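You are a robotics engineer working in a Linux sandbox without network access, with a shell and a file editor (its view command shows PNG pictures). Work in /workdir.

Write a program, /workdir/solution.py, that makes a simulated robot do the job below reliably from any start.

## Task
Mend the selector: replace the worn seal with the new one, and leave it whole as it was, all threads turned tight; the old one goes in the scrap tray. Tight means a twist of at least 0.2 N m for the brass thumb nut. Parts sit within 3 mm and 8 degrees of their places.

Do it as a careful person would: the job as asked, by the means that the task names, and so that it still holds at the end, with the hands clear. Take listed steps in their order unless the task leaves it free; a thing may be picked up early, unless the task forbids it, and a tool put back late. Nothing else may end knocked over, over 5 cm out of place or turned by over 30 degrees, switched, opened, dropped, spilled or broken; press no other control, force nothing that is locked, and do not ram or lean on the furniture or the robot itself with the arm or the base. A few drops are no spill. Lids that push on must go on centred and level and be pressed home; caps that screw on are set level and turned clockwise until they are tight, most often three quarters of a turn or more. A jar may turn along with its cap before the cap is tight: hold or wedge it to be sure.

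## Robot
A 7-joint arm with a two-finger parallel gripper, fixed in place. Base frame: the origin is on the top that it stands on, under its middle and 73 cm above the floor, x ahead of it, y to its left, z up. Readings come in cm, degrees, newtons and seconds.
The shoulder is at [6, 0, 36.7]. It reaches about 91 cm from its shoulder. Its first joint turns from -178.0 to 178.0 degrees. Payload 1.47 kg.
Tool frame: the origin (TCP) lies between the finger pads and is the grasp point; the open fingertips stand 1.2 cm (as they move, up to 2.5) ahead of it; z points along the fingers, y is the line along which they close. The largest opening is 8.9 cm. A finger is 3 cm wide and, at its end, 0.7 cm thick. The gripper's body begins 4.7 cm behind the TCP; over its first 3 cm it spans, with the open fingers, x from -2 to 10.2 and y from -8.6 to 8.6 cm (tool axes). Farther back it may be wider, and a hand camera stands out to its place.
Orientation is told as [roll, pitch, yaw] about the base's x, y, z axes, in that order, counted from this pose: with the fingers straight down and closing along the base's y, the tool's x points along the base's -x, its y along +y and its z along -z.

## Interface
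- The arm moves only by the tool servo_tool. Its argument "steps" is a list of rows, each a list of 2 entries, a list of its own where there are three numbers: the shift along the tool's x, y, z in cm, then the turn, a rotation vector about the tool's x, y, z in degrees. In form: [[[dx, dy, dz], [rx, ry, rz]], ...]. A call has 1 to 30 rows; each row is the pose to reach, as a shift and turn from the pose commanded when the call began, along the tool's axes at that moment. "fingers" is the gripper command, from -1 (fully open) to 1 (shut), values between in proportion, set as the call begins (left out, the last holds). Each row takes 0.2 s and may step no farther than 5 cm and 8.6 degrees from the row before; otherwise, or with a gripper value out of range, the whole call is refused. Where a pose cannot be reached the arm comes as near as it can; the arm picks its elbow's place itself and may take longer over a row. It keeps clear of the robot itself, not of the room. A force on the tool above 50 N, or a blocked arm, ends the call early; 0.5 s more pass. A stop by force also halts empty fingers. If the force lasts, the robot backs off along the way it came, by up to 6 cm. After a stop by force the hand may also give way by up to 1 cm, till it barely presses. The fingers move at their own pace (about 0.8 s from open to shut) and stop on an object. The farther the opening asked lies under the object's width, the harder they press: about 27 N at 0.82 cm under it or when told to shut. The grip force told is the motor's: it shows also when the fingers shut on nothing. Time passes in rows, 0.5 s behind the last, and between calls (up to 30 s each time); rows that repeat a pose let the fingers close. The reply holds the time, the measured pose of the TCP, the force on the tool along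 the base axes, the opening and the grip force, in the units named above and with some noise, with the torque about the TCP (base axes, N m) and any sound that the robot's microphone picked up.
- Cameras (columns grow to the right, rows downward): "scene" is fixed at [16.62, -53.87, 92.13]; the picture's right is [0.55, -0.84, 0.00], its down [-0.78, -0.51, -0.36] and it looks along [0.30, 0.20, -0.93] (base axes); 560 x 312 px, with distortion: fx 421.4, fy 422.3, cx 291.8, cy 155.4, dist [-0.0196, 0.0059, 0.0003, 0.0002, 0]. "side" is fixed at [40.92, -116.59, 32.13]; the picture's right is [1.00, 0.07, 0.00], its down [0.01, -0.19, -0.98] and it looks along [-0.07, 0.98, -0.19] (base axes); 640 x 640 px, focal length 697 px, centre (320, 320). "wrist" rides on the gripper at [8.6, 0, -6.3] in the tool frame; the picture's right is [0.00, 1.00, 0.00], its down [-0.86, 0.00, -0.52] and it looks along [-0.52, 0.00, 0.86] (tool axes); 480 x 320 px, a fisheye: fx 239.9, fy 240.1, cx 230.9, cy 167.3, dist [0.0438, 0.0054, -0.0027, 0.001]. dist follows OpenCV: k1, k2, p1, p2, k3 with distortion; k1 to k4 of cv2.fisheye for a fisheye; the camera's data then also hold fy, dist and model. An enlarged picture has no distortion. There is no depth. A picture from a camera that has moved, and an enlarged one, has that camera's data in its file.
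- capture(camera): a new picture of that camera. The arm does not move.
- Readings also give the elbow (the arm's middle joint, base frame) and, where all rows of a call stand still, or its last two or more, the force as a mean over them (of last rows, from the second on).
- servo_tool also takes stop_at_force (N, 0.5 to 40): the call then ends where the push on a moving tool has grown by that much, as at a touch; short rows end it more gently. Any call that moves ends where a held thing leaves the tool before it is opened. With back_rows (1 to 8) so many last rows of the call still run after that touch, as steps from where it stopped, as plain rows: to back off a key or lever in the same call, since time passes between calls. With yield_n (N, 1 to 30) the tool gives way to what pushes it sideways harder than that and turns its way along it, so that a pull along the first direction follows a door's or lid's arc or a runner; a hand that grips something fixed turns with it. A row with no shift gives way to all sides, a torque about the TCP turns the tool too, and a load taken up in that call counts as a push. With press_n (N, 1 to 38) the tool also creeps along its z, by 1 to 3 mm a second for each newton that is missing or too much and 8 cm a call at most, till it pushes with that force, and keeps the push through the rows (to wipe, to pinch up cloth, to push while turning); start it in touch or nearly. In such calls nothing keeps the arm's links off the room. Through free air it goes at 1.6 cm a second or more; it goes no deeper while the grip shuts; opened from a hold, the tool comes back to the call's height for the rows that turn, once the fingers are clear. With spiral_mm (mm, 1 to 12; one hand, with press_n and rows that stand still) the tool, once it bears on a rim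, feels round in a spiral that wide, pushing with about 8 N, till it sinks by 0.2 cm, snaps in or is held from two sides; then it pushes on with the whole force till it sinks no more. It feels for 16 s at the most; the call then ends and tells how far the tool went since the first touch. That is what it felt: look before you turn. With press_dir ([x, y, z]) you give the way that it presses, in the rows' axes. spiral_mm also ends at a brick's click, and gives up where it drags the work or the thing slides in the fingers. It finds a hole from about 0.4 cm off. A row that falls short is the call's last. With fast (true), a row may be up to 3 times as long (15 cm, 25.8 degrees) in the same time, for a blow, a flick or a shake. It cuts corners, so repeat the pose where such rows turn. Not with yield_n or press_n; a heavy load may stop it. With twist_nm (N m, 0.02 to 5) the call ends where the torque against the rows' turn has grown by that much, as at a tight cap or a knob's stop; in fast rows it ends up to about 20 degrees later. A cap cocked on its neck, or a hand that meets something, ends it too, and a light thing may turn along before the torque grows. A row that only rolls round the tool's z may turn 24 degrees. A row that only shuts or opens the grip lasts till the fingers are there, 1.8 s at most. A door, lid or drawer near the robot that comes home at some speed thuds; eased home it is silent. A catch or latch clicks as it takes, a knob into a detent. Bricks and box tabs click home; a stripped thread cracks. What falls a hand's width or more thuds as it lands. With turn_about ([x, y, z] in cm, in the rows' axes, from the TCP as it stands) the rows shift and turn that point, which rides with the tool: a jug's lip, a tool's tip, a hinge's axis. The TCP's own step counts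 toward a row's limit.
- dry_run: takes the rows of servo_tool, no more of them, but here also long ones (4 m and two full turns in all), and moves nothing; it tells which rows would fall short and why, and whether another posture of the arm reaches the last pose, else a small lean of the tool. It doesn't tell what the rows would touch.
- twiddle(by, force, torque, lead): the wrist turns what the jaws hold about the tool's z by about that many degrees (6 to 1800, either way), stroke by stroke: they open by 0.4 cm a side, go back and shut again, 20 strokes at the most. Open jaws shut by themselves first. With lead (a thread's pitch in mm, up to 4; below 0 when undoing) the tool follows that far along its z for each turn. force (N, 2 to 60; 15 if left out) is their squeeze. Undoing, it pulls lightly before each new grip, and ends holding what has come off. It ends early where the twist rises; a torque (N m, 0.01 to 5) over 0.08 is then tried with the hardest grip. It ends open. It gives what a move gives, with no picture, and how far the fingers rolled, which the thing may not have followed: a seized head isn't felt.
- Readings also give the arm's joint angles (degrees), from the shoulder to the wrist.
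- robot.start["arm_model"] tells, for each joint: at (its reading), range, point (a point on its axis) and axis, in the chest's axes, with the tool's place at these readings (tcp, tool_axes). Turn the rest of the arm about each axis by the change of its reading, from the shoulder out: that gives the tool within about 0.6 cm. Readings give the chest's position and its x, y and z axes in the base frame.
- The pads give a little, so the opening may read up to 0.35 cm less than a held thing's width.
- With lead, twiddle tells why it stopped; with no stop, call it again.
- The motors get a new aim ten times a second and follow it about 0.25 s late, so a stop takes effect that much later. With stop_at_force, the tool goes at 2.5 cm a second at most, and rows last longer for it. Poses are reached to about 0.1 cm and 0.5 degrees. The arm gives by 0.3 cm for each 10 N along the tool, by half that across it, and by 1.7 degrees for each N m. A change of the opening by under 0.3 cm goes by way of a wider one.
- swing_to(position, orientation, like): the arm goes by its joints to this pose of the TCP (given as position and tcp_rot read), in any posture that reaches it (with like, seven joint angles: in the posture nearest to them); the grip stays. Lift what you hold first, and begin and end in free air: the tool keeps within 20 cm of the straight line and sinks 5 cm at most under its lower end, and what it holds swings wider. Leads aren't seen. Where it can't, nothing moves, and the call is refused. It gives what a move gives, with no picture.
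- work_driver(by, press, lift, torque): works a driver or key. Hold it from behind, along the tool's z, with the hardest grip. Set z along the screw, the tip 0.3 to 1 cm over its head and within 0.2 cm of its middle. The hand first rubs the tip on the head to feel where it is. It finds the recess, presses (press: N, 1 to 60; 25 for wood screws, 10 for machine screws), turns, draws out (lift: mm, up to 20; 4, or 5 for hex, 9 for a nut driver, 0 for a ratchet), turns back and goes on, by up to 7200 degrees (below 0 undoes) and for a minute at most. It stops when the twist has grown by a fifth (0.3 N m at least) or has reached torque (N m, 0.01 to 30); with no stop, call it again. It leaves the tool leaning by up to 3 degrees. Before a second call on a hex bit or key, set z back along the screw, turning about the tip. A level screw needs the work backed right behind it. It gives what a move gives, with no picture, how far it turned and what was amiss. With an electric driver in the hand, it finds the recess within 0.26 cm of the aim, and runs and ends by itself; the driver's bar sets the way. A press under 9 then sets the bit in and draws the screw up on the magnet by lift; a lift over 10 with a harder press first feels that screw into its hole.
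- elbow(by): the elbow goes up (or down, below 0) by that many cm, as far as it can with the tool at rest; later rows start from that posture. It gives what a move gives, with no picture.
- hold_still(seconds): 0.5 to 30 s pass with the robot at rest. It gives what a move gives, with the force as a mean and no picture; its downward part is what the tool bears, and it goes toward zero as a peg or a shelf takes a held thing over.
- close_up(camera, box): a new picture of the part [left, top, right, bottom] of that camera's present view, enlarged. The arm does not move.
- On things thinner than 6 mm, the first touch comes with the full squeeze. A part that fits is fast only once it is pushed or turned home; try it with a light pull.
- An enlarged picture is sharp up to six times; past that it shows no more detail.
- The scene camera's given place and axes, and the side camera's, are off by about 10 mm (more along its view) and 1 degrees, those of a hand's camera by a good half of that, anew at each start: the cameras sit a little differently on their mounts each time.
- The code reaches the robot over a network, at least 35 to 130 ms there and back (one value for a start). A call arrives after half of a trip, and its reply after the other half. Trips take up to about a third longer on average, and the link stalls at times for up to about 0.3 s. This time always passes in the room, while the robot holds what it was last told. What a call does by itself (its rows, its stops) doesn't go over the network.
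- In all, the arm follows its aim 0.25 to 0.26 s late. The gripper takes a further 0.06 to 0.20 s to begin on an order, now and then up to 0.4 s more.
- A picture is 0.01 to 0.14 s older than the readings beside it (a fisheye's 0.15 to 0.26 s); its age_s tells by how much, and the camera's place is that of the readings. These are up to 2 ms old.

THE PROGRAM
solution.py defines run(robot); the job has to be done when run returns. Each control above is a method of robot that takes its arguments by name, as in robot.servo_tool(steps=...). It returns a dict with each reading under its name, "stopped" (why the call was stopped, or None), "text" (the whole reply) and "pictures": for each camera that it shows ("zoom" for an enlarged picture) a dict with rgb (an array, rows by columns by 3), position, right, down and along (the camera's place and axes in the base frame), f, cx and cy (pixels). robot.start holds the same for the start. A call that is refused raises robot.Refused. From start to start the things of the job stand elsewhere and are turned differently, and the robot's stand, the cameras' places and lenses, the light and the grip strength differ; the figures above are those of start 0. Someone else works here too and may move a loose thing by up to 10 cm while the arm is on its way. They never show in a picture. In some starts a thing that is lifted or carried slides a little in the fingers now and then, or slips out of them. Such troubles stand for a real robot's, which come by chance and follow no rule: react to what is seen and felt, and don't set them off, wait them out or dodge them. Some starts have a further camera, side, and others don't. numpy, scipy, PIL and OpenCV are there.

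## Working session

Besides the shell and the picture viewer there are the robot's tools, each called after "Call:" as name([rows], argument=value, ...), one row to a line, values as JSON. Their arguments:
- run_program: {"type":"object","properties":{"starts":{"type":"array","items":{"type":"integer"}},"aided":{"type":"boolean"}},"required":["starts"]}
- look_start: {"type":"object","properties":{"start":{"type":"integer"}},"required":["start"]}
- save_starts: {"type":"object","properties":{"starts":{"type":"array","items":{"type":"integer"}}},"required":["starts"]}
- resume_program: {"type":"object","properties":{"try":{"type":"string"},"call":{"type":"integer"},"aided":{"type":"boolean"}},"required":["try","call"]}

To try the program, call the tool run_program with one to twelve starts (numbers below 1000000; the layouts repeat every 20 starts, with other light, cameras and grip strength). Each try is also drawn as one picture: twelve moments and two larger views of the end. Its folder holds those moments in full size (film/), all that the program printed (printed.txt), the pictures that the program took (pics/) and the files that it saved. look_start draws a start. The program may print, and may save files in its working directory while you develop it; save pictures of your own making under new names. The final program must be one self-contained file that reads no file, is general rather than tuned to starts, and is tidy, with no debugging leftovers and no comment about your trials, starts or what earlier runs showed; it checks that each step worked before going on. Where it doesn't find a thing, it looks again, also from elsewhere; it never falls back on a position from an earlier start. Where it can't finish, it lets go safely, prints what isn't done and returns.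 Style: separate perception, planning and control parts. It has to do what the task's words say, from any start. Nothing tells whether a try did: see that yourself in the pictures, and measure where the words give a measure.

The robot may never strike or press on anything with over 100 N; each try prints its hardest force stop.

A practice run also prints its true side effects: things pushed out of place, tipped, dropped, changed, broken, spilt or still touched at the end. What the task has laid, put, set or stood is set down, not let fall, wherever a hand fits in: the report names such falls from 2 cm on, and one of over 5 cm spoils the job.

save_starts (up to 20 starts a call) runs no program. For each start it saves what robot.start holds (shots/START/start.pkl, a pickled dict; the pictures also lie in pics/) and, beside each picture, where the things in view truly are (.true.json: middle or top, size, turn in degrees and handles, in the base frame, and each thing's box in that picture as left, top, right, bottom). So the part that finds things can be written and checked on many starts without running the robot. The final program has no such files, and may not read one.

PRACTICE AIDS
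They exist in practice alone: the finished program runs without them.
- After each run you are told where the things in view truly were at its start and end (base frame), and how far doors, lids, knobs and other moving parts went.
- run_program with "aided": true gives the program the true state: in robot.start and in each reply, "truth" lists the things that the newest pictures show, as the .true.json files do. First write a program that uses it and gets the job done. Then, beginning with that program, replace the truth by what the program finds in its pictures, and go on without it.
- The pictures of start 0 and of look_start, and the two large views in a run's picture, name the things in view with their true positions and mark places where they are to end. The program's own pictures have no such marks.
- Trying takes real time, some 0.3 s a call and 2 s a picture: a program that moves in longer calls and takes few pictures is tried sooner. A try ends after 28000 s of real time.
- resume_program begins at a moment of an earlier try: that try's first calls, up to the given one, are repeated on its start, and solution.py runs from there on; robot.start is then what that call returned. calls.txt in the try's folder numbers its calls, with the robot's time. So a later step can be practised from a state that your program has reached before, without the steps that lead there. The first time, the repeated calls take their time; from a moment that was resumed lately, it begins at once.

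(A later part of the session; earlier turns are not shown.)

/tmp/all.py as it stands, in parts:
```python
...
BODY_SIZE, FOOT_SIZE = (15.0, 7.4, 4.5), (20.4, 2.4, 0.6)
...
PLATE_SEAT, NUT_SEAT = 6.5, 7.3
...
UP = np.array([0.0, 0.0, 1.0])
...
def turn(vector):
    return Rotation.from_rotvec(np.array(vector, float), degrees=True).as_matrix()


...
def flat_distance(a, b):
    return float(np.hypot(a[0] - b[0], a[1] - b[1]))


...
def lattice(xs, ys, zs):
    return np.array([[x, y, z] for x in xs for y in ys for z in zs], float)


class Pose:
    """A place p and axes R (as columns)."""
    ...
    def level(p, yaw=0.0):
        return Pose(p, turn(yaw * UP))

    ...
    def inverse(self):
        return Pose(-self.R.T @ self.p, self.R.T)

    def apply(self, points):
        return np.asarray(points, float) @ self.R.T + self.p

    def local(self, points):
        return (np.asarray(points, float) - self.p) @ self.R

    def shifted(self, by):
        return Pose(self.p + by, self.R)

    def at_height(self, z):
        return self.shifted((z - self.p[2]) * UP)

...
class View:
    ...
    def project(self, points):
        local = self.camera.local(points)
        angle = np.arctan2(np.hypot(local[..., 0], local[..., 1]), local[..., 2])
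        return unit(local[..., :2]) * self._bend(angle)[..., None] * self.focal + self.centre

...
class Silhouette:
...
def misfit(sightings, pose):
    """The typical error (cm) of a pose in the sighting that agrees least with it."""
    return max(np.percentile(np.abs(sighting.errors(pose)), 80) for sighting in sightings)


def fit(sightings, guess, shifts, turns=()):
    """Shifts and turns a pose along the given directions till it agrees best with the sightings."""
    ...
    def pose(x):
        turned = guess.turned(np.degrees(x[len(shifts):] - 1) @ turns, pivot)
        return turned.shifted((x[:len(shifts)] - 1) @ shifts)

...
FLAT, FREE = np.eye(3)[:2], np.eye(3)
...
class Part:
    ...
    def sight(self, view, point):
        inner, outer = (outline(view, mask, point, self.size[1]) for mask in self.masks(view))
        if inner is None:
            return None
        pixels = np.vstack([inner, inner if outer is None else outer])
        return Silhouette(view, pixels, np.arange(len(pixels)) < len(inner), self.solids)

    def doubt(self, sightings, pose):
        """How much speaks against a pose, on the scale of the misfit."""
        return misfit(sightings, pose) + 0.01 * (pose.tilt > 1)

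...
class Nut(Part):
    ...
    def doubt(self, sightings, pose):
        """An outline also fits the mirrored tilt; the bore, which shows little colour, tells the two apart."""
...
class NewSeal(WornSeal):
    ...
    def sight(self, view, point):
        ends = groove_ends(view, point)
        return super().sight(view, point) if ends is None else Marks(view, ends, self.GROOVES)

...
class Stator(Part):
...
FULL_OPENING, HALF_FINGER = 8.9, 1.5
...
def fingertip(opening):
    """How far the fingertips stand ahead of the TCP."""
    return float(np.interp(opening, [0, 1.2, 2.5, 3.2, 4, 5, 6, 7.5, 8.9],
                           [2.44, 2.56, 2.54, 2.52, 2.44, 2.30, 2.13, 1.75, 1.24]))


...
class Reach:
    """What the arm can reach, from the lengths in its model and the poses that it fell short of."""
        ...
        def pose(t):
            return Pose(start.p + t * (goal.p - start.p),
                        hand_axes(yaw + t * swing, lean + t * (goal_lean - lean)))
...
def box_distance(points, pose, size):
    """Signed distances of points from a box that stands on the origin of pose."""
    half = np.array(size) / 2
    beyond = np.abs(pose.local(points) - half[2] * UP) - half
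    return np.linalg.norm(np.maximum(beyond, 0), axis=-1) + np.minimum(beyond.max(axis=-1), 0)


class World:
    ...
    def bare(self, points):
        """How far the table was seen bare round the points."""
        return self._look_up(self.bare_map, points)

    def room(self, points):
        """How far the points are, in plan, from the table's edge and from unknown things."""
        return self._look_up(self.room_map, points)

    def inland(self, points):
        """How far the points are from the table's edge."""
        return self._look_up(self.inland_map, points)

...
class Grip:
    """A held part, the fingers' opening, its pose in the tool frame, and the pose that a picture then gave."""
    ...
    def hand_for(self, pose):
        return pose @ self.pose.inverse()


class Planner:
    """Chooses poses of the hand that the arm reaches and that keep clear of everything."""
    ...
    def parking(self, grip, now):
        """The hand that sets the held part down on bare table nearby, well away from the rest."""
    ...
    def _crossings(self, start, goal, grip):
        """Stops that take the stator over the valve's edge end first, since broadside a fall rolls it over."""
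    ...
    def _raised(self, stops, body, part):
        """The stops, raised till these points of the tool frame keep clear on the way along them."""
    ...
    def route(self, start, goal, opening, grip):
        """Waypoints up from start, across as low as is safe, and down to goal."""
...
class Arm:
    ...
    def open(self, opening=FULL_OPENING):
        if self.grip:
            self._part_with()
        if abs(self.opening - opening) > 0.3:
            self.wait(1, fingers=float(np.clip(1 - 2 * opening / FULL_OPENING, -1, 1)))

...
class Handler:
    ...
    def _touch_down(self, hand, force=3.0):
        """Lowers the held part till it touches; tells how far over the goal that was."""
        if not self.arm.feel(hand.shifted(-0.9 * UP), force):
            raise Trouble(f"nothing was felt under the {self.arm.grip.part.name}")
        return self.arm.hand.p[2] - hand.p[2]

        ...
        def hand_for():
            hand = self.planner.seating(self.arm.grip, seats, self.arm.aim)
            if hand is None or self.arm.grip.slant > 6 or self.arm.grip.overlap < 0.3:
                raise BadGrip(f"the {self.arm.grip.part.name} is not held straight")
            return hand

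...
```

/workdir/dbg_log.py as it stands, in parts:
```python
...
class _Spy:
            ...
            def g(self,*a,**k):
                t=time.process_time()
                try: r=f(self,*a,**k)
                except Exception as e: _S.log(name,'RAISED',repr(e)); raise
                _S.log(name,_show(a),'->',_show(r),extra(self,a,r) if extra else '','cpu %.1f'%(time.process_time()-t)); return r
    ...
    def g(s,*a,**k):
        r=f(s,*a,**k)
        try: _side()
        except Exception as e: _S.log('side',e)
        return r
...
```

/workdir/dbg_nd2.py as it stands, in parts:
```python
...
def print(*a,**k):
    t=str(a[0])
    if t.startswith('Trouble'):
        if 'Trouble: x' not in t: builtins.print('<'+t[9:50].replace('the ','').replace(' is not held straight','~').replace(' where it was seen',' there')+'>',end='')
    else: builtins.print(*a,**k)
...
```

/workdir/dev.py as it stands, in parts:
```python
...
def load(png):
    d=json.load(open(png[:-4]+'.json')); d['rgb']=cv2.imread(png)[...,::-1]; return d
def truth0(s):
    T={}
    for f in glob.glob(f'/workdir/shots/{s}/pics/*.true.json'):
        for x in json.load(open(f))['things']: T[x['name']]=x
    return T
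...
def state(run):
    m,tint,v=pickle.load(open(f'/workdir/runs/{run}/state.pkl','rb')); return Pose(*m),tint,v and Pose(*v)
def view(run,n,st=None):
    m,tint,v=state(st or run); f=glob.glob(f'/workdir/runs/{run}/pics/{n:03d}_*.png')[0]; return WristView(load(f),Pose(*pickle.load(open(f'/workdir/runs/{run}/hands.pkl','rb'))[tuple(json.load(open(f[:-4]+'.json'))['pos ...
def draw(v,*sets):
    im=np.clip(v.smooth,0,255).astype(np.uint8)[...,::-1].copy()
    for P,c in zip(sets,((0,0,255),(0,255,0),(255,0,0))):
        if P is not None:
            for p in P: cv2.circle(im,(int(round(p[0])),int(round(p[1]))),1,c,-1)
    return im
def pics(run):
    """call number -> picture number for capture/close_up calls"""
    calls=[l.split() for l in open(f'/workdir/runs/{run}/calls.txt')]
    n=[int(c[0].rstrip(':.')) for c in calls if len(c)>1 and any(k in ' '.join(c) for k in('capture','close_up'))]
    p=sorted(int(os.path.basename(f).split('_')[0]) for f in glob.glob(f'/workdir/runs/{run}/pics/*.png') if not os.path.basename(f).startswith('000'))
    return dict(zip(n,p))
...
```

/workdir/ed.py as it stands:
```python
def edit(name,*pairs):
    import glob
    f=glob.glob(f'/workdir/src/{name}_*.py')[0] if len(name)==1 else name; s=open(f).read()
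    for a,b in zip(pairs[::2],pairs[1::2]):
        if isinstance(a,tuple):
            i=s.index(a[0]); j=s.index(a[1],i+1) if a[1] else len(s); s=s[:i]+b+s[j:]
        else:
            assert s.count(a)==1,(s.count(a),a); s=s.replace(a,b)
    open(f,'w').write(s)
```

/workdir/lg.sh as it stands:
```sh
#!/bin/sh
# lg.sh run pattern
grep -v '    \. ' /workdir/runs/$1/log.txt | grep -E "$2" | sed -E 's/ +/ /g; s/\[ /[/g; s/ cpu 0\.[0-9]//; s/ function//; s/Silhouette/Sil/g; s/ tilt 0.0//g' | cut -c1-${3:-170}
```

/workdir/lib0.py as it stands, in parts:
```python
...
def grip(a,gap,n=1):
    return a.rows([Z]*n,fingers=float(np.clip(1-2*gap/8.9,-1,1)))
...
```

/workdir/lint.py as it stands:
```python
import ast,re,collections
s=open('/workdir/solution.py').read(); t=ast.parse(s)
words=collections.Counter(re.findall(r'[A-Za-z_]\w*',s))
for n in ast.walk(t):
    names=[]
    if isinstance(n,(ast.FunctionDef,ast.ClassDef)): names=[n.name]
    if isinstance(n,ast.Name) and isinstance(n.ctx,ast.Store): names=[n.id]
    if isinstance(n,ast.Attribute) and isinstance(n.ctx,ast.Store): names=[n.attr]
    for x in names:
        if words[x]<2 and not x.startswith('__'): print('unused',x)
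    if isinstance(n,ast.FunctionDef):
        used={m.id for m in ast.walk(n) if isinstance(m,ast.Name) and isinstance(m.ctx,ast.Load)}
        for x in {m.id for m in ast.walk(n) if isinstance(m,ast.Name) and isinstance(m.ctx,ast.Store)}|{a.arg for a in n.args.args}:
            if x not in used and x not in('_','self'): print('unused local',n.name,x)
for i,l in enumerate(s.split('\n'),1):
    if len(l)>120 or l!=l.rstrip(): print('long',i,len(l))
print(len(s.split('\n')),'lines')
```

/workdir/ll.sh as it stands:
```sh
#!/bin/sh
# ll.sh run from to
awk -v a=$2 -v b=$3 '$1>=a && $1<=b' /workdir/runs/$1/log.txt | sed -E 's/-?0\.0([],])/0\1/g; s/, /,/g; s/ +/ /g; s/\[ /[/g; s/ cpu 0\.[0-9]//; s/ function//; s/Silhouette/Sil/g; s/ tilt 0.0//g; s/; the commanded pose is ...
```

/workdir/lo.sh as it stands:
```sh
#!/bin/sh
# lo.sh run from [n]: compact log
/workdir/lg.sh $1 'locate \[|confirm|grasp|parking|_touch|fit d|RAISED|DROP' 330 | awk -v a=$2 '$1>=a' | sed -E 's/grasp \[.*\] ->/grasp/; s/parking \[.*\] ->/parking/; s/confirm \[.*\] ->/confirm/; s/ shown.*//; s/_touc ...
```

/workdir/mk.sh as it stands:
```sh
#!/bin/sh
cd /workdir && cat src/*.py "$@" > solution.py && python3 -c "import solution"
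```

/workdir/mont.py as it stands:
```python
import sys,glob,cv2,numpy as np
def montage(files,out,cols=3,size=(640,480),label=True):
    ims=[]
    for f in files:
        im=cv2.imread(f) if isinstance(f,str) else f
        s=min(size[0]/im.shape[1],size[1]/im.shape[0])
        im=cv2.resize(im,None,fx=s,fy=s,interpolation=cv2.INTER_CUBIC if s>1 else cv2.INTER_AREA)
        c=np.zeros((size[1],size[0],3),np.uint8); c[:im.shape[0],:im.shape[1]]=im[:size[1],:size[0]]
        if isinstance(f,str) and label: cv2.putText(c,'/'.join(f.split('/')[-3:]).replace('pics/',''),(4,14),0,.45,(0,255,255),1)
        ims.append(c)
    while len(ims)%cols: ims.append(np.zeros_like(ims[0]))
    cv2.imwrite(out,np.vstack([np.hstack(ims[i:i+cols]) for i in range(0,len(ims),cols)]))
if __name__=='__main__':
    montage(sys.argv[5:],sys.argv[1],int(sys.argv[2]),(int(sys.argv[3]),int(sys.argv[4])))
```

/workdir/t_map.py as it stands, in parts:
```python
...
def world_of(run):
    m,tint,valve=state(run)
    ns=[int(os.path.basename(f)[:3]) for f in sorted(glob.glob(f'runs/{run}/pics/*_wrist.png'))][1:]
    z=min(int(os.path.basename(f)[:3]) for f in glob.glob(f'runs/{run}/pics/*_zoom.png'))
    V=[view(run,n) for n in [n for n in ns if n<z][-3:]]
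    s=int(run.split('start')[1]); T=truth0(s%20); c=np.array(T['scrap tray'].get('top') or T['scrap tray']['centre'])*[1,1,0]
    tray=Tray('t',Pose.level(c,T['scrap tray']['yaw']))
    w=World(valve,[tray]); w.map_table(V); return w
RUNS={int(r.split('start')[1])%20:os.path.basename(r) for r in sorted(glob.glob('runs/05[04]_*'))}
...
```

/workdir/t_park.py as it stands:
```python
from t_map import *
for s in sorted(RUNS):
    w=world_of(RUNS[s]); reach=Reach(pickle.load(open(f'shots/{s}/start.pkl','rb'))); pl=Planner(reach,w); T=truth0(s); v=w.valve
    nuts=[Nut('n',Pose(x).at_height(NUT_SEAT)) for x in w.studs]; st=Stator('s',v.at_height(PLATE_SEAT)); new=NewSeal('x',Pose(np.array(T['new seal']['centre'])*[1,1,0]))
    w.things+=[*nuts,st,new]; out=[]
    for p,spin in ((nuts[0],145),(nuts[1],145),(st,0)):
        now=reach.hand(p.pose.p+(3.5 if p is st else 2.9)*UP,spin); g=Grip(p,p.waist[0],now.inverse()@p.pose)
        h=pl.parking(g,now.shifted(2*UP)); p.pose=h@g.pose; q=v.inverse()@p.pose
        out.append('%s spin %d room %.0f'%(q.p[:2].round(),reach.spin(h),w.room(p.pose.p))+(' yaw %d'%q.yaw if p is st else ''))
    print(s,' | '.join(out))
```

```bash
cd /workdir && python3 t_park.py; for s in 40 46 55 56 57; do echo "== $s"; cut -c1-200 runs/063_start$s/printed.txt; done
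```

```text
0 [-16.   4.] spin 20 room 14 | [  6. -10.] spin 37 room 14 | [ -8. -10.] spin 9 room 14 yaw -2
1 [-16.   2.] spin 19 room 14 | [  4. -10.] spin 32 room 14 | [-10. -10.] spin 3 room 14 yaw -6
2 [-4. 10.] spin 14 room 8 | [14. -6.] spin 3 room 18 | [ -6. -10.] spin 10 room 14 yaw -2
3 [-14.   6.] spin 19 room 13 | [ 4. 10.] spin 18 room 11 | [-18.  -6.] spin -24 room 18 yaw -32
4 [-16.   0.] spin 26 room 14 | [ 6. 10.] spin 18 room 8 | [ -6. -10.] spin 9 room 14 yaw -2
5 [-22.   4.] spin 12 room 13 | [ 4. 10.] spin 14 room 10 | [-10. -10.] spin 2 room 14 yaw -7
6 [ -4. -10.] spin -25 room 14 | [14. -6.] spin -1 room 18 | [ 10. -14.] spin 7 room 10 yaw -9
7 [-18.   0.] spin 19 room 13 | [  6. -10.] spin 32 room 14 | [ -8. -10.] spin 3 room 14 yaw -7
8 [-6. 10.] spin 6 room 14 | [ 2. 10.] spin 10 room 12 | [14.  6.] spin -41 room 14 yaw -37
9 [-12.  -8.] spin 9 room 16 | [14. -6.] spin 3 room 18 | [ -8. -16.] spin 19 room 8 yaw -2
10 [-14.   6.] spin 8 room 9 | [14. -6.] spin -1 room 18 | [-12. -10.] spin 4 room 14 yaw -8
11 [-16.  -0.] spin 9 room 14 | [ 2. 10.] spin -53 room 6 | [-18.  -8.] spin -11 room 16 yaw -15
12 [-2. 10.] spin 11 room 13 | [ 6. 10.] spin 14 room 12 | [  2. -10.] spin 10 room 14 yaw -3
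13 [-14.   6.] spin 8 room 10 | [ 6. 10.] spin 12 room 10 | [-10. -10.] spin 4 room 14 yaw -8
14 [-14.   6.] spin 8 room 14 | [ 4. 10.] spin 11 room 12 | [  0. -12.] spin 5 room 12 yaw -8
15 [-14.   6.] spin 13 room 16 | [ 4. 10.] spin 14 room 12 | [-10. -10.] spin 3 room 14 yaw -7
16 [-14.   6.] spin 8 room 9 | [  8. -10.] spin 32 room 14 | [-12. -10.] spin 4 room 14 yaw -8
17 [-16.  -2.] spin 59 room 17 | [ 6. 10.] spin 18 room 9 | [ -6. -10.] spin 9 room 14 yaw -2
18 [-12.  -8.] spin 8 room 16 | [14. -6.] spin 3 room 18 | [  2. -12.] spin 10 room 12 yaw -2
19 [-16.   4.] spin 12 room 14 | [12.  8.] spin 16 room 16 | [ -4. -10.] spin 3 room 14 yaw -7
== 40

near [-8,1,9] {(-16,12,1):90}
far  [6,-4,9] {(6,-6,1):0}
near [-6,0,9] {(-27,0,1):0}<near nut~.>
near [-9,1,9] {(-10,7,1):90}<near nut~.><near nut~.>
far  [6,-4,9] {(5,-51,-72):180}Stopped: the far nut was not found. Not done: screw the far nut on; tighten both nuts; see that the worn seal is still in the tray.
== 46

near [-5,-2,9] {(2,-8,1):180}
far  [8,-2,9] {(83,-38,-72):90}Stopped: the far nut was not found. Not done: take the far nut off; lift the stator head off; put the worn seal in the scrap tray; fit the new seal; put the stator head 
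== 55

near [-8,2,9] {(-19,6,1):180}
far  [5,4,9] {(-12,3,1):90}
near [-8,0,9] {(-15,2,1):180}<near nut~.><near nut~.>
near [-7,0,9] {(-22,8,1):90}<near nut~.>
far  [-5,3,11] {(-7,6,1):90}<far nut~.><far nut slipped out of fingers.><far nut~.>
far  [4,0,12] {(6,9,1):90}<far nut~.><far nut~.><far nut hangs on its thread.>
== 56

near [-8,2,9] {(-15,3,1):0}
far  [8,-5,9] {(13,-21,1):180}<new seal~.>
near [-9,1,9] {(-17,11,1):0}
near [-9,3,9] {(-10,6,1):0}<near nut slipped out of fingers.><near nut~.><near nut~.><near nut~.>
far  [5,0,11] {(4,0,8):0}
far  [5,0,11] {(4,0,9):90}<far nut~.><far nut~.>
== 57

near [-8,0,10] {(-7,-23,1):90}
far  [6,2,9] {(6,1,8):15}
near [-8,0,9] {(-28,-1,1):90}<near nut~.><near nut~.>
near [-7,0,9] {(-13,0,1):0}<near nut~.>
far  [6,1,9] {(7,11,1):180}<far nut~.>
far  [-7,5,11] {(-11,13,1):90}<far nut~.><far nut~.>
```

```bash
cd /workdir && for d in runs/0[0-5]*; do if grep -q "slipped" $d/printed.txt 2>/dev/null && ! grep -q "_D\b\|_D=" $d/solution.py; then echo "$(basename $d): $(grep -o 'the [a-z ]* slipped' $d/printed.txt | sed 's/the //; s/ slipped//' | tr '\n' ',')"; fi; done; ls runs | wc -l; head -c 600 runs/059_start91/calls.txt
```

```text
014_start4: stator head,stator head,
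018_start4: near nut,near nut,near nut,
019_start2: stator head,
019_start4: stator head,
034_start11: stator head,
039_start11: stator head,
039_start17: near nut,stator head,stator head,near nut,
039_start25: near nut,
039_start28: new seal,
040_start13: stator head,
040_start18: far nut,
047_start14: near nut,
048_start8: near nut,
049_start1: near nut,
050_start58: far nut,
054_start48: far nut,
054_start59: near nut,
055_start64: stator head,
055_start65: stator head,stator head,near nut,far nut,
055_start69: far nut,
056_start250004: stator head,stator head,far nut,
056_start517013: stator head,
056_start74: stator head,
056_start78: near nut,
057_start67: far nut,
059_start81: near nut,
059_start84: near nut,
059_start90: far nut,far nut,
059_start91: stator head,stator head,near nut,far nut,
200
1 0.1 s capture
2 1.5 s servo_tool
3 3.5 s servo_tool
4 5.1 s hold_still
5 5.2 s capture
6 9.5 s servo_tool
7 11.1 s hold_still
8 11.2 s capture
9 15.4 s servo_tool
10 17.0 s hold_still
11 17.1 s capture
12 22.1 s servo_tool
13 24.3 s servo_tool
14 25.9 s hold_still
15 26.0 s close_up
16 28.4 s servo_tool
17 30.1 s hold_still
18 30.1 s close_up
19 32.6 s servo_tool
20 34.2 s hold_still
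21 34.3 s close_up
22 35.9 s servo_tool
23 37.5 s hold_still
24 37.6 s close_up
25 39.9 s servo_tool
26 41.5 s hold_still
27 41.6 s close_up
28 44.2 s servo_tool
29 45.8 s hold_still
30 45.9 s close_up
31 46.2 s
```

```bash
cd /workdir && python3 - <<'E'
from ed import edit
edit('f',('    def _crossings(','    def _raised('),'''    def _crossings(self, near, far, grip):
        """Stops that take the held part off the valve so that a fall on its edge does the least harm.

        The stator goes end first, since broadside it would roll over; a nut goes away from the table's edge.
        """
        world, valve = self.world, self.world.valve
        if isinstance(grip.part, Stator):
            beside = np.copysign(BODY_SIZE[1] / 2 + 5.5, valve.local(far.p)[1])
            for yaw in (-90, 90):
                yield [grip.hand_for(valve @ Pose.level([0, y, 0], yaw)) for y in (0, beside)]
        if isinstance(grip.part, Nut):
            beside = (BODY_SIZE[1] / 2 + 3.0) * np.array([-1, 1])
            place = max(valve.apply(lattice([valve.local(near.p)[0]], beside, [0])), key=world.inland)
            onward = np.linspace(place, far.p * [1, 1, 0])
            if world.bare(place) > 0 and box_distance(onward, valve, FOOT_SIZE).min() > 0.5:
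                for hand in (near, far):
                    yield [Pose(place + near.p[2] * UP, hand.R)]

''',
'''        ways = [[start, *stops, goal] for stops in ([], *self._crossings(start, goal, grip))]
''','''        def over_valve(hand):
            return box_distance(hand.p * [1, 1, 0], self.world.valve, FOOT_SIZE) < 2

        ways = [[start, goal]]
        if grip and over_valve(start) != over_valve(goal) and flat_distance(start.p, goal.p) > 7:
            order = 1 if over_valve(start) else -1
            ways += [[start, *stops[::order], goal] for stops in self._crossings(*(start, goal)[::order], grip)
                     if all(map(self.reach.allows, stops))]
''',
'0.12 * np.maximum(28 - world.inland(places), 0)','0.3 * np.maximum(28 - world.inland(places), 0)',
'''        tips = lattice((-HALF_FINGER, HALF_FINGER), [0], [fingertip(grip.part.waist[0])])
''','''        tips = lattice((-1, 1), (-1, 1), [1]) * (HALF_FINGER, grip.opening / 2 + 0.7, fingertip(grip.opening))
''')
E
cat > t_park.py <<'E'
from t_map import *
for s in map(int,sys.argv[1:]):
    w=world_of(RUNS[s]); reach=Reach(pickle.load(open(f'shots/{s}/start.pkl','rb'))); pl=Planner(reach,w); T=truth0(s); v=w.valve
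    nuts=[Nut('n',Pose(x).at_height(NUT_SEAT)) for x in w.studs]; st=Stator('s',v.at_height(PLATE_SEAT)); new=NewSeal('x',Pose(np.array(T['new seal']['centre'])*[1,1,0]))
    w.things+=[*nuts,st,new]; out=[]
    for p,spin in ((nuts[0],145),(nuts[1],145),(st,0)):
        now=reach.hand(p.pose.p+(3.5 if p is st else 2.9)*UP,spin); g=Grip(p,p.waist[0],now.inverse()@p.pose)
        h=pl.parking(g,now.shifted(2*UP)); r=pl.route(now.shifted(2*UP),h.shifted(1.2*UP),p.waist[0],g); p.pose=h@g.pose; q=v.inverse()@p.pose
        out.append('%s s%d r%.0f'%(q.p[:2].round().astype(int),reach.spin(h),w.room(p.pose.p))+' '+'>'.join('%.0f'%x.p[2] for x in r[:-1])+(' s%d'%reach.spin(r[1]) if len(r)==4 else ''))
    print(s,v.local(w.things[0].pose.p)[:2].round().astype(int),' | '.join(out))
E
(python3 t_park.py 0 1 2 3 4 5 6 7 8 9 > /tmp/a.txt &  python3 t_park.py 10 11 12 13 14 15 16 17 18 19 > /tmp/b.txt; wait); cat /tmp/a.txt /tmp/b.txt
```

```text
0 [16 -3] [-16   4] s20 r14 13>13>13 s136 | [-10  10] s-16 r7 13>13>13 s138 | [ -6 -10] s9 r14 14>14>14>14
1 [20  3] [-16   4] s16 r12 13>13>13 s138 | [-10   8] s-16 r8 13>13>13 s139 | [-10 -10] s3 r14 14>14>14>14
2 [15  8] [-4 10] s14 r8 13>13>13 s136 | [-16   4] s18 r15 13>13>13 s137 | [ -6 -10] s10 r14 13>13>13>13
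3 [19 -9] [-14   6] s19 r13 13>13>13 s137 | [ 4 10] s18 r11 13>13>13 s139 | [-18  -6] s-24 r18 14>14>14>14
4 [16 -1] [-16   2] s23 r12 13>13>13 s136 | [ 4 10] s17 r7 13>13>13 s138 | [ -6 -10] s9 r14 13>13>13>13
5 [23 -3] [-22   4] s12 r13 13>13>13 s137 | [ 4 10] s14 r10 13>13>13 s139 | [-10 -10] s2 r14 14>14>14>14
6 [20  4] [-14   6] s5 r8 13>13>13 s135 | [14 -6] s-1 r18 13>13 | [  0 -12] s6 r12 14>14>14>14
7 [24 -6] [-22   4] s12 r12 13>13>13 s137 | [-26  12] s-1 r12 14>14>14 s17 | [ -8 -10] s3 r14 14>14>14>14
8 [19 -9] [-6 10] s6 r14 13>13>13 s135 | [ 2 10] s10 r12 13>13>13 s137 | [14  6] s-41 r14 14>14>14>14
9 [24  4] [-14   6] s-13 r6 13>13>13 s136 | [ 6 10] s-42 r6 13>13>13 s137 | [ -6 -10] s10 r14 13>13>13>13
10 [21 11] [-14   6] s8 r9 13>13>13 s136 | [14 -6] s-1 r18 13>13 | [-12 -10] s4 r14 14>14>14>14
11 [20 -1] [-16   4] s4 r10 13>13>13 s138 | [ 2 10] s-53 r6 13>13>13 s139 | [-16  -8] s-10 r16 14>14>14>14
12 [17 -2] [-2 10] s11 r13 13>13>13 s133 | [ 6 10] s14 r12 13>13>13 s136 | [  2 -10] s10 r14 14>14>14>14
13 [16 -3] [-14   6] s8 r10 13>13>13 s136 | [ 4 10] s11 r9 13>13>13 s138 | [-10 -10] s4 r14 14>14>14>14
14 [16 -3] [-14   6] s8 r14 13>13>13 s136 | [ 0 10] s10 r12 13>13>13 s138 | [  0 -12] s5 r12 14>14>14>14
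15 [17  5] [-14   6] s13 r16 13>13>13 s137 | [ 4 10] s14 r12 13>13>13 s139 | [-10 -10] s3 r14 14>14>14>14
16 [21 -3] [-14   6] s8 r9 13>13>13 s136 | [8 8] s-75 r6 13>13>13 s138 | [-12 -10] s4 r14 14>14>14>14
17 [18  1] [ 4 10] s17 r8 13>13>13 s136 | [-4 10] s-44 r6 13>13>13 s138 | [ -6 -10] s9 r14 14>14>14>14
18 [7 9] [-16   2] s22 r15 13>13>13 s136 | [14 -6] s3 r18 13>13 | [ -6 -10] s10 r14 14>14>14>14
19 [ 1 10] [-16   4] s12 r14 13>13>13 s137 | [-10  10] s8 r8 14>14 | [ -4 -10] s3 r14 14>14>14>14
```

```bash
cd /workdir && python3 - <<'E'
from ed import edit
edit('h','''        if self._touch_down(hand) > 0.65:
            self.reach.missed.append(hand)
''','''        touch, before = self._touch_down(hand), self.last_touch
        self.last_touch = touch
        if touch > 0.65 and abs(touch - before) > 0.3:      # the same height at a second place is the table's
            self.reach.missed.append(hand)
''','''        self.doubted = None     # where a part was last looked for in vain from over it
''','''        self.doubted = None     # where a part was last looked for in vain from over it
        self.last_touch = 0.0   # how much too early a part last touched down
''')
E
./mk.sh && python3 lint.py; sed -i "s/^SEED=0.*/SEED=5; LIMIT={'near nut':1,'far nut':1}/" dbg_nd2.py; ./mk.sh dbg_log.py dbg_nd2.py
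```

```text
unused run
1898 lines
```

Call:
run_program(starts=[52,40,47,49,56,57], aided=true)

```text
start 52: the program ran to its end; ended at 1898 s after 1083 calls; force stops 0; side effects: none; picture: runs/064_start52/film.png
truly, at the start (base frame, cm): new seal middle [16.3, -25.8, 0.6], turned -172.0 degrees; stator head middle [34.3, -25.1, 8.0], turned -45.0 degrees; brass thumb nut middle [30.2, -21.0, 8.1], turned -45.0 degrees; brass thumb nut middle [38.4, -29.2, 8.1], turned -45.0 degrees; worn seal middle [34.3, -25.1, 5.9], turned -45.0 degrees; scrap tray top [45.0, -38.9, 0.4], turned 75.0 degrees; scrap tray middle [45.0, -38.9, 1.4], turned 75.0 degrees
truly, at the end (base frame, cm): new seal middle [34.3, -25.1, 5.9], turned 135.0 degrees; stator head middle [34.3, -25.1, 8.0], turned -46.0 degrees; brass thumb nut middle [30.2, -21.0, 8.1], turned 36.0 degrees; brass thumb nut middle [38.4, -29.2, 8.1], turned -178.0 degrees; worn seal middle [44.9, -39.1, 1.0], turned -48.0 degrees; scrap tray top [44.9, -39.2, 0.4], turned 76.0 degrees; scrap tray middle [44.9, -39.2, 1.4], turned 76.0 degrees; leaflet middle [59.3, -3.3, 13.3], turned -55.0 degrees

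near [-6,5,9] {(-11,20,1):180}
far  [6,1,10] {(6,0,9):0}
near [-6,1,10] {(18,18,1):90}<near nut~.><near nut~.>
near [-6,3,10] {(-8,7,1):90}<near nut~.><near nut~.>
far  [6,3,10] {(4,21,1):46}<far nut~.>
far  [6,1,10] {(15,4,1):180}<far nut~.><far nut~.><far nut~.>

start 40: the program ran to its end; ended at 1356 s after 811 calls; force stops 0; side effects: none; picture: runs/064_start40/film.png
truly, at the start (base frame, cm): new seal middle [27.9, -24.9, 0.6], turned 105.0 degrees; stator head middle [44.9, -35.7, 8.0], turned -45.0 degrees; brass thumb nut middle [40.8, -31.6, 8.1], turned -45.0 degrees; brass thumb nut middle [49.0, -39.8, 8.1], turned -45.0 degrees; worn seal middle [44.9, -35.7, 5.9], turned -45.0 degrees; scrap tray top [53.5, -49.3, 0.4], turned -7.0 degrees
truly, at the end (base frame, cm): new seal middle [44.9, -35.7, 5.9], turned 135.0 degrees; stator head middle [44.9, -35.8, 8.0], turned -45.0 degrees; brass thumb nut middle [40.8, -31.6, 8.0], turned -74.0 degrees; brass thumb nut middle [49.0, -39.8, 8.1], turned -151.0 degrees; worn seal middle [53.5, -49.4, 1.0], turned -64.0 degrees; scrap tray top [53.5, -49.3, 0.4], turned -7.0 degrees; scrap tray middle [53.5, -49.3, 1.4], turned -7.0 degrees; leaflet middle [64.4, -20.2, 13.3], turned -55.0 degrees

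near [-6,5,10] {(-5,10,1):0}
far  [6,1,10] {(6,0,9):0}
near [-6,3,10] {(-6,7,1):180}
near [-6,1,9] {(-6,2,8):179}<near nut~.><near nut~.>
far  [-2,6,9] {(-22,13,1):46}<far nut~.>
far  [-3,6,9] {(-25,13,1):180}<far nut~.><far nut~.>

start 47: the program ran to its end; ended at 1606 s after 942 calls; force stops 0; side effects: none; picture: runs/064_start47/film.png
truly, at the start (base frame, cm): new seal middle [27.3, -27.9, 0.6], turned -76.0 degrees; stator head middle [52.0, -35.7, 8.0], turned -45.0 degrees; brass thumb nut middle [47.9, -31.6, 8.1], turned -45.0 degrees; brass thumb nut middle [56.1, -39.8, 8.1], turned -45.0 degrees; worn seal middle [52.0, -35.7, 5.9], turned -45.0 degrees; scrap tray top [65.1, -56.7, 0.4], turned -62.0 degrees
truly, at the end (base frame, cm): new seal middle [51.9, -35.7, 5.9], turned -45.0 degrees; stator head middle [52.0, -35.7, 8.0], turned -45.0 degrees; brass thumb nut middle [47.9, -31.6, 8.1], turned -161.0 degrees; brass thumb nut middle [56.1, -39.8, 8.1], turned 159.0 degrees; worn seal middle [65.4, -56.7, 1.0], turned -19.0 degrees; scrap tray top [65.3, -56.3, 0.4], turned -62.0 degrees; scrap tray middle [65.3, -56.3, 1.4], turned -62.0 degrees; leaflet middle [73.6, -21.5, 13.3], turned -36.0 degrees

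near [-6,5,9] {(-5,10,1):0}
far  [6,4,10] {(4,10,1):0}
near [-6,1,10] {(-6,2,8):0}
near [-6,1,10] {(1,13,1):0}<hand met something.><hand met something.><hand met something.><there is no room to grasp near nut.><near nut~.>
far  [6,4,10] {(7,12,1):90}<far nut~.><far nut slipped out of fingers.><far nut~.>
far  [-7,5,7] {(-24,5,1):90}<far nut~.>

start 49: the program ran to its end; ended at 1492 s after 841 calls; force stops 0; side effects: none; picture: runs/064_start49/film.png
truly, at the start (base frame, cm): new seal middle [35.2, -48.0, 0.6], turned 88.0 degrees; stator head middle [41.4, -32.2, 8.0], turned -45.0 degrees; brass thumb nut middle [37.3, -28.1, 8.1], turned -45.0 degrees; brass thumb nut middle [45.5, -36.3, 8.1], turned -45.0 degrees; worn seal middle [41.4, -32.2, 5.9], turned -45.0 degrees; scrap tray top [61.1, -46.9, 0.4], turned -47.0 degrees
truly, at the end (base frame, cm): new seal middle [41.4, -32.2, 5.9], turned 134.0 degrees; stator head middle [41.3, -32.2, 8.0], turned -45.0 degrees; brass thumb nut middle [37.3, -28.1, 8.1], turned 109.0 degrees; brass thumb nut middle [45.5, -36.3, 8.1], turned -180.0 degrees; worn seal middle [60.9, -46.8, 1.0], turned -14.0 degrees; scrap tray top [61.1, -46.9, 0.4], turned -47.0 degrees; scrap tray middle [61.1, -46.9, 1.4], turned -47.0 degrees; leaflet middle [64.1, -17.6, 13.3], turned -30.0 degrees

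near [-6,5,9] {(-7,11,1):26}<hand met something.>
far  [6,4,9] {(6,7,1):0}
near [-6,0,10] {(-7,8,1):0}
near [-6,2,10] {(0,10,1):90}<near nut~.><near nut~.><far nut~.>
far  [6,3,10] {(5,8,1):90}<far nut~.>
far  [-6,6,8] {(-9,4,1):90}<far nut~.><far nut~.>

start 56: the program ran to its end; ended at 1595 s after 941 calls; force stops 0; side effects: none; picture: runs/064_start56/film.png
truly, at the start (base frame, cm): new seal middle [42.1, -34.0, 0.6], turned 145.0 degrees; stator head middle [44.9, -28.6, 8.0], turned -45.0 degrees; brass thumb nut middle [40.8, -24.5, 8.1], turned -45.0 degrees; brass thumb nut middle [49.0, -32.7, 8.1], turned -45.0 degrees; worn seal middle [44.9, -28.6, 5.9], turned -45.0 degrees; scrap tray top [57.4, -45.2, 0.4], turned -10.0 degrees; scrap tray middle [57.4, -45.2, 1.4], turned -10.0 degrees; leaflet middle [59.5, -9.9, 13.3], turned -49.0 degrees
truly, at the end (base frame, cm): new seal middle [44.9, -28.7, 5.9], turned -45.0 degrees; stator head middle [44.9, -28.7, 8.0], turned -45.0 degrees; brass thumb nut middle [40.8, -24.5, 8.1], turned 54.0 degrees; brass thumb nut middle [49.0, -32.7, 8.1], turned 10.0 degrees; worn seal middle [57.5, -45.4, 1.0], turned -55.0 degrees; scrap tray top [57.5, -45.2, 0.4], turned -10.0 degrees; scrap tray middle [57.5, -45.2, 1.4], turned -10.0 degrees; leaflet middle [59.6, -9.8, 13.3], turned -48.0 degrees

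near [-6,5,9] {(-6,3,5):0}
far  [0,5,10] {(1,5,1):0}<new seal~.>
near [-6,1,10] {(-5,11,1):180}<hand met something.><near nut~.><near nut~.>
near [-6,1,10] {(0,13,1):90}<hand met something.><near nut~.><near nut~.><far nut~.>
far  [6,1,10] {(6,10,1):180}<far nut~.>
far  [-6,7,11] {(3,10,1):0}

start 57: the program ran to its end; ended at 1282 s after 700 calls; force stops 0; side effects: none; picture: runs/064_start57/film.png
truly, at the start (base frame, cm): new seal middle [35.6, -17.9, 0.6], turned -78.0 degrees; stator head middle [44.9, -35.7, 8.0], turned -45.0 degrees; brass thumb nut middle [40.8, -31.6, 8.1], turned -45.0 degrees; brass thumb nut middle [49.0, -39.8, 8.1], turned -45.0 degrees; worn seal middle [44.9, -35.7, 5.9], turned -45.0 degrees; scrap tray top [58.4, -47.5, 0.4], turned -51.0 degrees; filter cartridge middle [30.1, 21.6, 3.5], turned -45.0 degrees; filter cartridge middle [27.2, 18.7, 3.5], turned -45.0 degrees; reagent tube middle [24.4, 15.9, 3.2], turned -45.0 degrees; reagent tube middle [21.6, 13.1, 3.2], turned -45.0 degrees; leaflet middle [69.3, -18.8, 13.3], turned -27.0 degrees; pipette tip middle [18.7, 10.3, 3.0], turned -45.0 degrees; pipette tip middle [15.9, 7.4, 3.0], turned -45.0 degrees; tip module middle [23.4, 26.8, 2.1], turned -52.0 degrees
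truly, at the end (base frame, cm): new seal middle [44.9, -35.7, 5.9], turned -44.0 degrees; stator head middle [44.9, -35.8, 8.0], turned -45.0 degrees; brass thumb nut middle [34.9, -22.9, 0.8], turned -166.0 degrees; brass thumb nut middle [35.1, -8.9, 0.8], turned 99.0 degrees; worn seal middle [58.4, -47.5, 1.0], turned 0.0 degrees; scrap tray top [58.5, -47.5, 0.4], turned -51.0 degrees; leaflet middle [69.5, -18.6, 13.3], turned -28.0 degrees; scrap tray middle [58.5, -47.5, 1.4], turned -51.0 degrees; pipette tip middle [15.9, 7.4, 3.0], turned -45.0 degrees; pipette tip middle [18.7, 10.3, 3.0], turned -45.0 degrees; reagent tube middle [21.6, 13.1, 3.2], turned -45.0 degrees; reagent tube middle [24.4, 15.9, 3.2], turned -45.0 degrees

near [-6,1,10] {(-6,0,9):0}
far  [6,4,9] {(7,15,1):180}
near [-6,4,10] {(-7,13,1):180}<hand met something.><near nut~.><near nut~.>
near [-6,1,10] {(-2,14,1):180}<nothing was felt under near nut.><nothing was felt under near nut.><nothing was felt under near nut.><nothing was felt under near nut.><nothing was felt under near nut.><nothing was felt under near nut.><nothing was felt under near nut.><nothing was felt under near nut.><nothing was felt under near nut.><nothing was felt under near nut.><nothing was felt under near nut.><nothing was felt under near nut.><nothing was felt under near nut.><nothing was felt under near nut.><nothing was felt under near nut.><nothing was felt under near nut.><nothing was felt under near nut.><nothing was felt under near nut.><nothing was felt under near nut.>Stopped: 24 tries failed. Not done: screw the near nut on; screw the far nut on; tighten both nuts; see that the worn seal is still in the tray.
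```

```bash
cd /workdir && ./lg.sh 064_start57 'RAISED|DROP' 120 | sed -n 9,15p; n=$(./lg.sh 064_start57 'nothing was' | head -1 | cut -d' ' -f1); ./ll.sh 064_start57 $((n-15)) $((n+5)) 210 | grep -vE 'hold_|close_up|capture'
```

```text
520 911.9 start_nut RAISED BadGrip('the near nut is not held straight')
551 975.5 DROP near nut {(-2,14,1):180}
551 975.5 start_nut RAISED Trouble('x')
601 1081.9 _touch_down RAISED Trouble('nothing was felt under the near nut')
601 1081.9 start_nut RAISED Trouble('nothing was felt under the near nut')
606 1091.7 _touch_down RAISED Trouble('nothing was felt under the near nut')
606 1091.7 start_nut RAISED Trouble('nothing was felt under the near nut')
586 1037.2 . servo 9 [0,0,-2.4,0,0,0] {'stop_at_force': 15.0} p [53.72,-24.34,4.93] F [-0.2,-0.3,-2.0] M [0.01,-0.03,0.02] gap 2.54 19.7 j7 59.2 J [-15,40,-12,112,16,29] E 56
586 1037.2 pick [near nut:P([-1.889 14.184 -0.292] yaw 42.8)] -> None
587 1043.5 . servo 26 [2.94,6.47,-6.57,0.02,-0.06,-167.85] p [46.79,-26.51,11.55] F [0.7,0.5,-0.3] M [-0.01,0.01,-0.01] gap 2.54 20.2 j7 -91.8 J [-54,25,21,124,-16,33] E 61
588 1046.7 . servo 13 [-6.84,-4.02,-0.87,0.01,0,-31.97] p [40.82,-31.7,12.4] F [-1.1,-0.1,-0.3] M [0.02,0,-0.01] gap 2.54 20.0 j7 -131.9 J [-69,23,26,128,-18,33] E 62
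590 1048.4 check_grip [] -> None pose [0.014 0.003 2.822] sl 0.2 yaw -95.0 shown [0.014 0.003 2.823] sl 0.2 yaw -95.0
591 1052.2 . servo 17 [0,0,2.5,0,0,0] {'stop_at_force': 7.0} p [40.83,-31.58,10.58] F [-1.3,-0.1,-0.1] M [-0.02,-0.02,0] gap 2.54 19.9 j7 -130.2 row 15: the force on the tool changed by as much as was asked; th
591 1052.2 _touch_down [P([-5.78 -0.013 10.748] yaw 147.9 tilt 180.0)] -> -0.168
592 1056.6 . servo 19 [0,0,0,0,0,145.0] {'press_n': 3,'turn_about': [-0.021892683263569912,-0.0321276143480265,2.2300246562668113]} p [40.89,-31.7,9.74] F [1.0,0.9,2.3] M [-0.06,-0.09,0.02] gap 2.54 19.9 j7 -3.
593 1061.1 . servo 19 [0,0,0,0,0,145.0] {'press_n': 3,'turn_about': [-0.13341044247771724,-0.006108761684608019,1.3897820502631706]} p [40.67,-31.59,9.75] F [3.3,-0.7,1.9] M [-0.05,-0.11,0.01] gap 2.54 20.2 j7 
594 1062.6 . servo 4 [0,0,-0.2,0,0,0] p [40.65,-31.58,9.82] F [2.3,0,-2.3] M [0.02,-0.04,0.02] gap 2.54 20.2 j7 122.4 J [-7,29,-34,127,31,32] E 60
595 1064.0 . servo 4 [0,0,-0.2,0,0,0] p [40.65,-31.59,10.01] F [0.1,-0.1,-1.1] M [0.03,-0.04,0.01] gap 2.54 19.7 j7 122.6 J [-7,29,-34,127,31,32] E 60
596 1066.0 . servo 7 [-0.01,0,-1.0,0,0,0] {'stop_at_force': 6.0} p [40.62,-31.58,11.09] F [-0.8,-0.9,-0.6] M [0.01,-0.01,-0.02] gap 2.54 19.7 j7 123.7 J [-6,27,-36,128,30,33] E 61
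597 1072.1 . servo 26 [-0.08,-0.01,-1.11,-0.27,-0.07,-172.47] p [40.65,-31.56,12.12] F [-0.3,0.5,-0.2] M [-0.02,0.03,0.04] gap 2.54 19.9 j7 -30.8 J [-36,21,-6,129,4,31] E 62
598 1076.1 . servo 17 [0.05,0,-0.08,0.14,-0.05,-117.59] p [40.71,-31.56,12.27] F [0.4,0.1,0.2] M [0.01,0.02,-0.02] gap 2.54 19.8 j7 -137.6 J [-56,21,14,128,-10,32] E 62
600 1077.7 check_grip [] -> None pose [0.014 0.003 2.822] sl 0.2 yaw -95.0 shown [0.014 0.003 2.823] sl 0.2 yaw -95.0
601 1081.9 . servo 17 [0,0.01,2.5,0,0,0] {'stop_at_force': 7.0} p [40.77,-31.58,9.82] F [0.5,0.3,0.9] M [-0.04,-0.02,0] gap 2.54 20.0 j7 -136.2 J [-56,25,13,128,-12,28] E 62
601 1081.9 _touch_down RAISED Trouble('nothing was felt under the near nut')
601 1081.9 start_nut RAISED Trouble('nothing was felt under the near nut')
602 1084.2 . servo 8 [0,-0.01,-3.5,0,0,0] {'stop_at_force': 20.0} p [40.72,-31.63,13.29] F [-0.1,-0.2,0.1] M [0.03,-0.01,0.01] gap 2.54 20.1 j7 -138.1 J [-57,20,14,128,-9,33] E 63
602 1084.2 pick [near nut:P([-5.921 -0.026 9.437] yaw -117.4 tilt 0.1)] -> None
603 1085.8 . servo 5 [-0.04,0.04,0.96,-0.15,0,-0.08] p [40.77,-31.6,12.3] F [-0.3,0.3,-1.4] M [0.02,0.04,0.02] gap 2.54 20.0 j7 -138.8 J [-57,21,14,128,-9,32] E 62
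605 1087.4 check_grip [] -> None pose [0.014 0.003 2.822] sl 0.2 yaw -95.0 shown [0.014 0.003 2.823] sl 0.2 yaw -95.0
606 1091.7 . servo 17 [0,0,2.5,0,0,0] {'stop_at_force': 7.0} p [40.8,-31.57,9.8] F [-0.2,0.3,1.1] M [0,0.02,-0.03] gap 2.54 19.7 j7 -137.4 J [-56,25,13,128,-11,28] E 61
606 1091.7 _touch_down RAISED Trouble('nothing was felt under the near nut')
606 1091.7 start_nut RAISED Trouble('nothing was felt under the near nut')
```

```bash
cd /workdir && ./lo.sh 064_start57 552 14; python3 -c "
from dev import *
print({k:v for k,v in pics('064_start57').items() if 551<k<592})"; cat t_nut4.py | head -40
```

```text
574 locate [[Sil Sil]] -> P([-1.88 14.25 -0.25] yaw 44.0) 0.01
574 grasp P([-1.88 14.25 2.53] yaw -51.9 tilt 180.0) spin -70
579 fit d [0.04 0.01 0.03 ] rot [-0.00 0.01 3.94] mis 0.01 chg 0.01
579 confirm True
583 fit d [0.00 0.02 0.00] rot [0.00 -0.01 -2.87] mis 0.02 chg 0.00
583 confirm True
591 touch -0.16
601 _touch_down RAISED Trouble('nothing was felt under the near nut')
601 start_nut RAISED Trouble('nothing was felt under the near nut')
606 _touch_down RAISED Trouble('nothing was felt under the near nut')
606 start_nut RAISED Trouble('nothing was felt under the near nut')
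611 _touch_down RAISED Trouble('nothing was felt under the near nut')
611 start_nut RAISED Trouble('nothing was felt under the near nut')
616 _touch_down RAISED Trouble('nothing was felt under the near nut')
{556: 611, 557: 612, 562: 617, 565: 620, 568: 623, 571: 626, 574: 629, 579: 634, 583: 639, 585: 641, 590: 646}
from t_nut import *
import time
def w4(r):
    c=r[0]; run,call,p,tilt=c; S=sightings(run,call,p); v=state(run)[2]; nut=Nut('n'); w=World(v,[Stator('s',v.at_height(PLATE_SEAT))]); t=time.process_time()
    q=nut.locate(S,lambda x:w.gap_under(nut,x)); return c,q and (v.local(q.p),q.tilt),time.process_time()-t
if __name__=='__main__':
    with Pool(2) as P: R=P.map(w4,pickle.load(open('/tmp/nutfits.pkl','rb')))
    for c,q,t in R:
        if q is None or abs(q[1]-c[3])>5 or np.linalg.norm(q[0]-c[2])>.15: print(c,q)
    print(np.percentile([r[2] for r in R],[50,100]))
```

```bash
cd /workdir && cat t_nut.py; cat > t1.py <<'E'
from dev import *
run='064_start57'; v=state(run)[2]; p=v.apply([-1.9,14.2,.8]); nut=Nut('n')
S=[nut.sight(view(run,n),p) for n in (626,629)]
ims=[]
for tilt in (0,180):
    R=turn([tilt,0,0]); q=fit(S,Pose(p-R@(0.8*UP),R),FREE,UP); print(tilt,v.local(q.p),misfit(S,q),nut.doubt(S,q))
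    ims+=[draw(s.view,s.pixels,s.view.project(q.apply(nut.points))) for s in S]
ims+=[draw(view(run,n)) for n in (634,646)]
montage(ims,'pics/m.png',3,(480,480))
E
python3 t1.py
```

```text
from dev import *
import re
from multiprocessing import Pool
def cases():
    for run in sorted(glob.glob('runs/0[456]*')):
        if not os.path.exists(run+'/hands.pkl'): continue
        L=open(run+'/log.txt').read().split('\n')
        for i,l in enumerate(L):
            if 'locate [[' in l and i+1<len(L) and '_examine' in L[i+1] and 'nut' in L[i+1]:
                m=re.search(r'-> P\(\[(.*?)\] yaw (\S+) tilt (\S+)\)',l)
                if m: yield os.path.basename(run),int(l.split()[0]),np.array(m.group(1).split(),float),float(m.group(3))
def sightings(run,call,p):
    valve=state(run)[2]; nut=Nut('n'); return [nut.sight(view(run,n),valve.apply(p)+.5*UP) for n in last_pics(run,call)]
def work(c):
    try: return work1(c)
    except Exception as e: print(c[:2],repr(e))
def work1(c):
    run,call,p,tilt=c; S=sightings(run,call,p); nut=Nut('n')
    if None in S: return None
    point,landmark=triangulate(S),S[0].landmark; F=[]
    for t in nut.rests:
        for x in ring(t,[0],6 if t%180 else 1):
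            R=turn(x); q=fit(S,Pose(point-R@landmark,R),FREE,UP); F.append((t,q.p,q.R,misfit(S,q)))
    return c,F
if __name__=='__main__':
    C=list(cases()); rng=np.random.default_rng(0)
    odd=lambda c:c[3]>1 or 0.09<c[2][2]<7 or c[0][:3] in('046','047','048','049','060')
    C=[c for c in C if odd(c) or rng.random()<0.3]; print(len(C))
    with Pool(2) as P: R=[r for r in P.map(work,C) if r]
    pickle.dump(R,open('/tmp/nutfits.pkl','wb'))
0 [-1.884 14.25  -0.259] 0.01848863510887025 0.03270992755603129
180 [-1.884 14.25   1.789] 0.018125828256924475 0.04329879980091047
```

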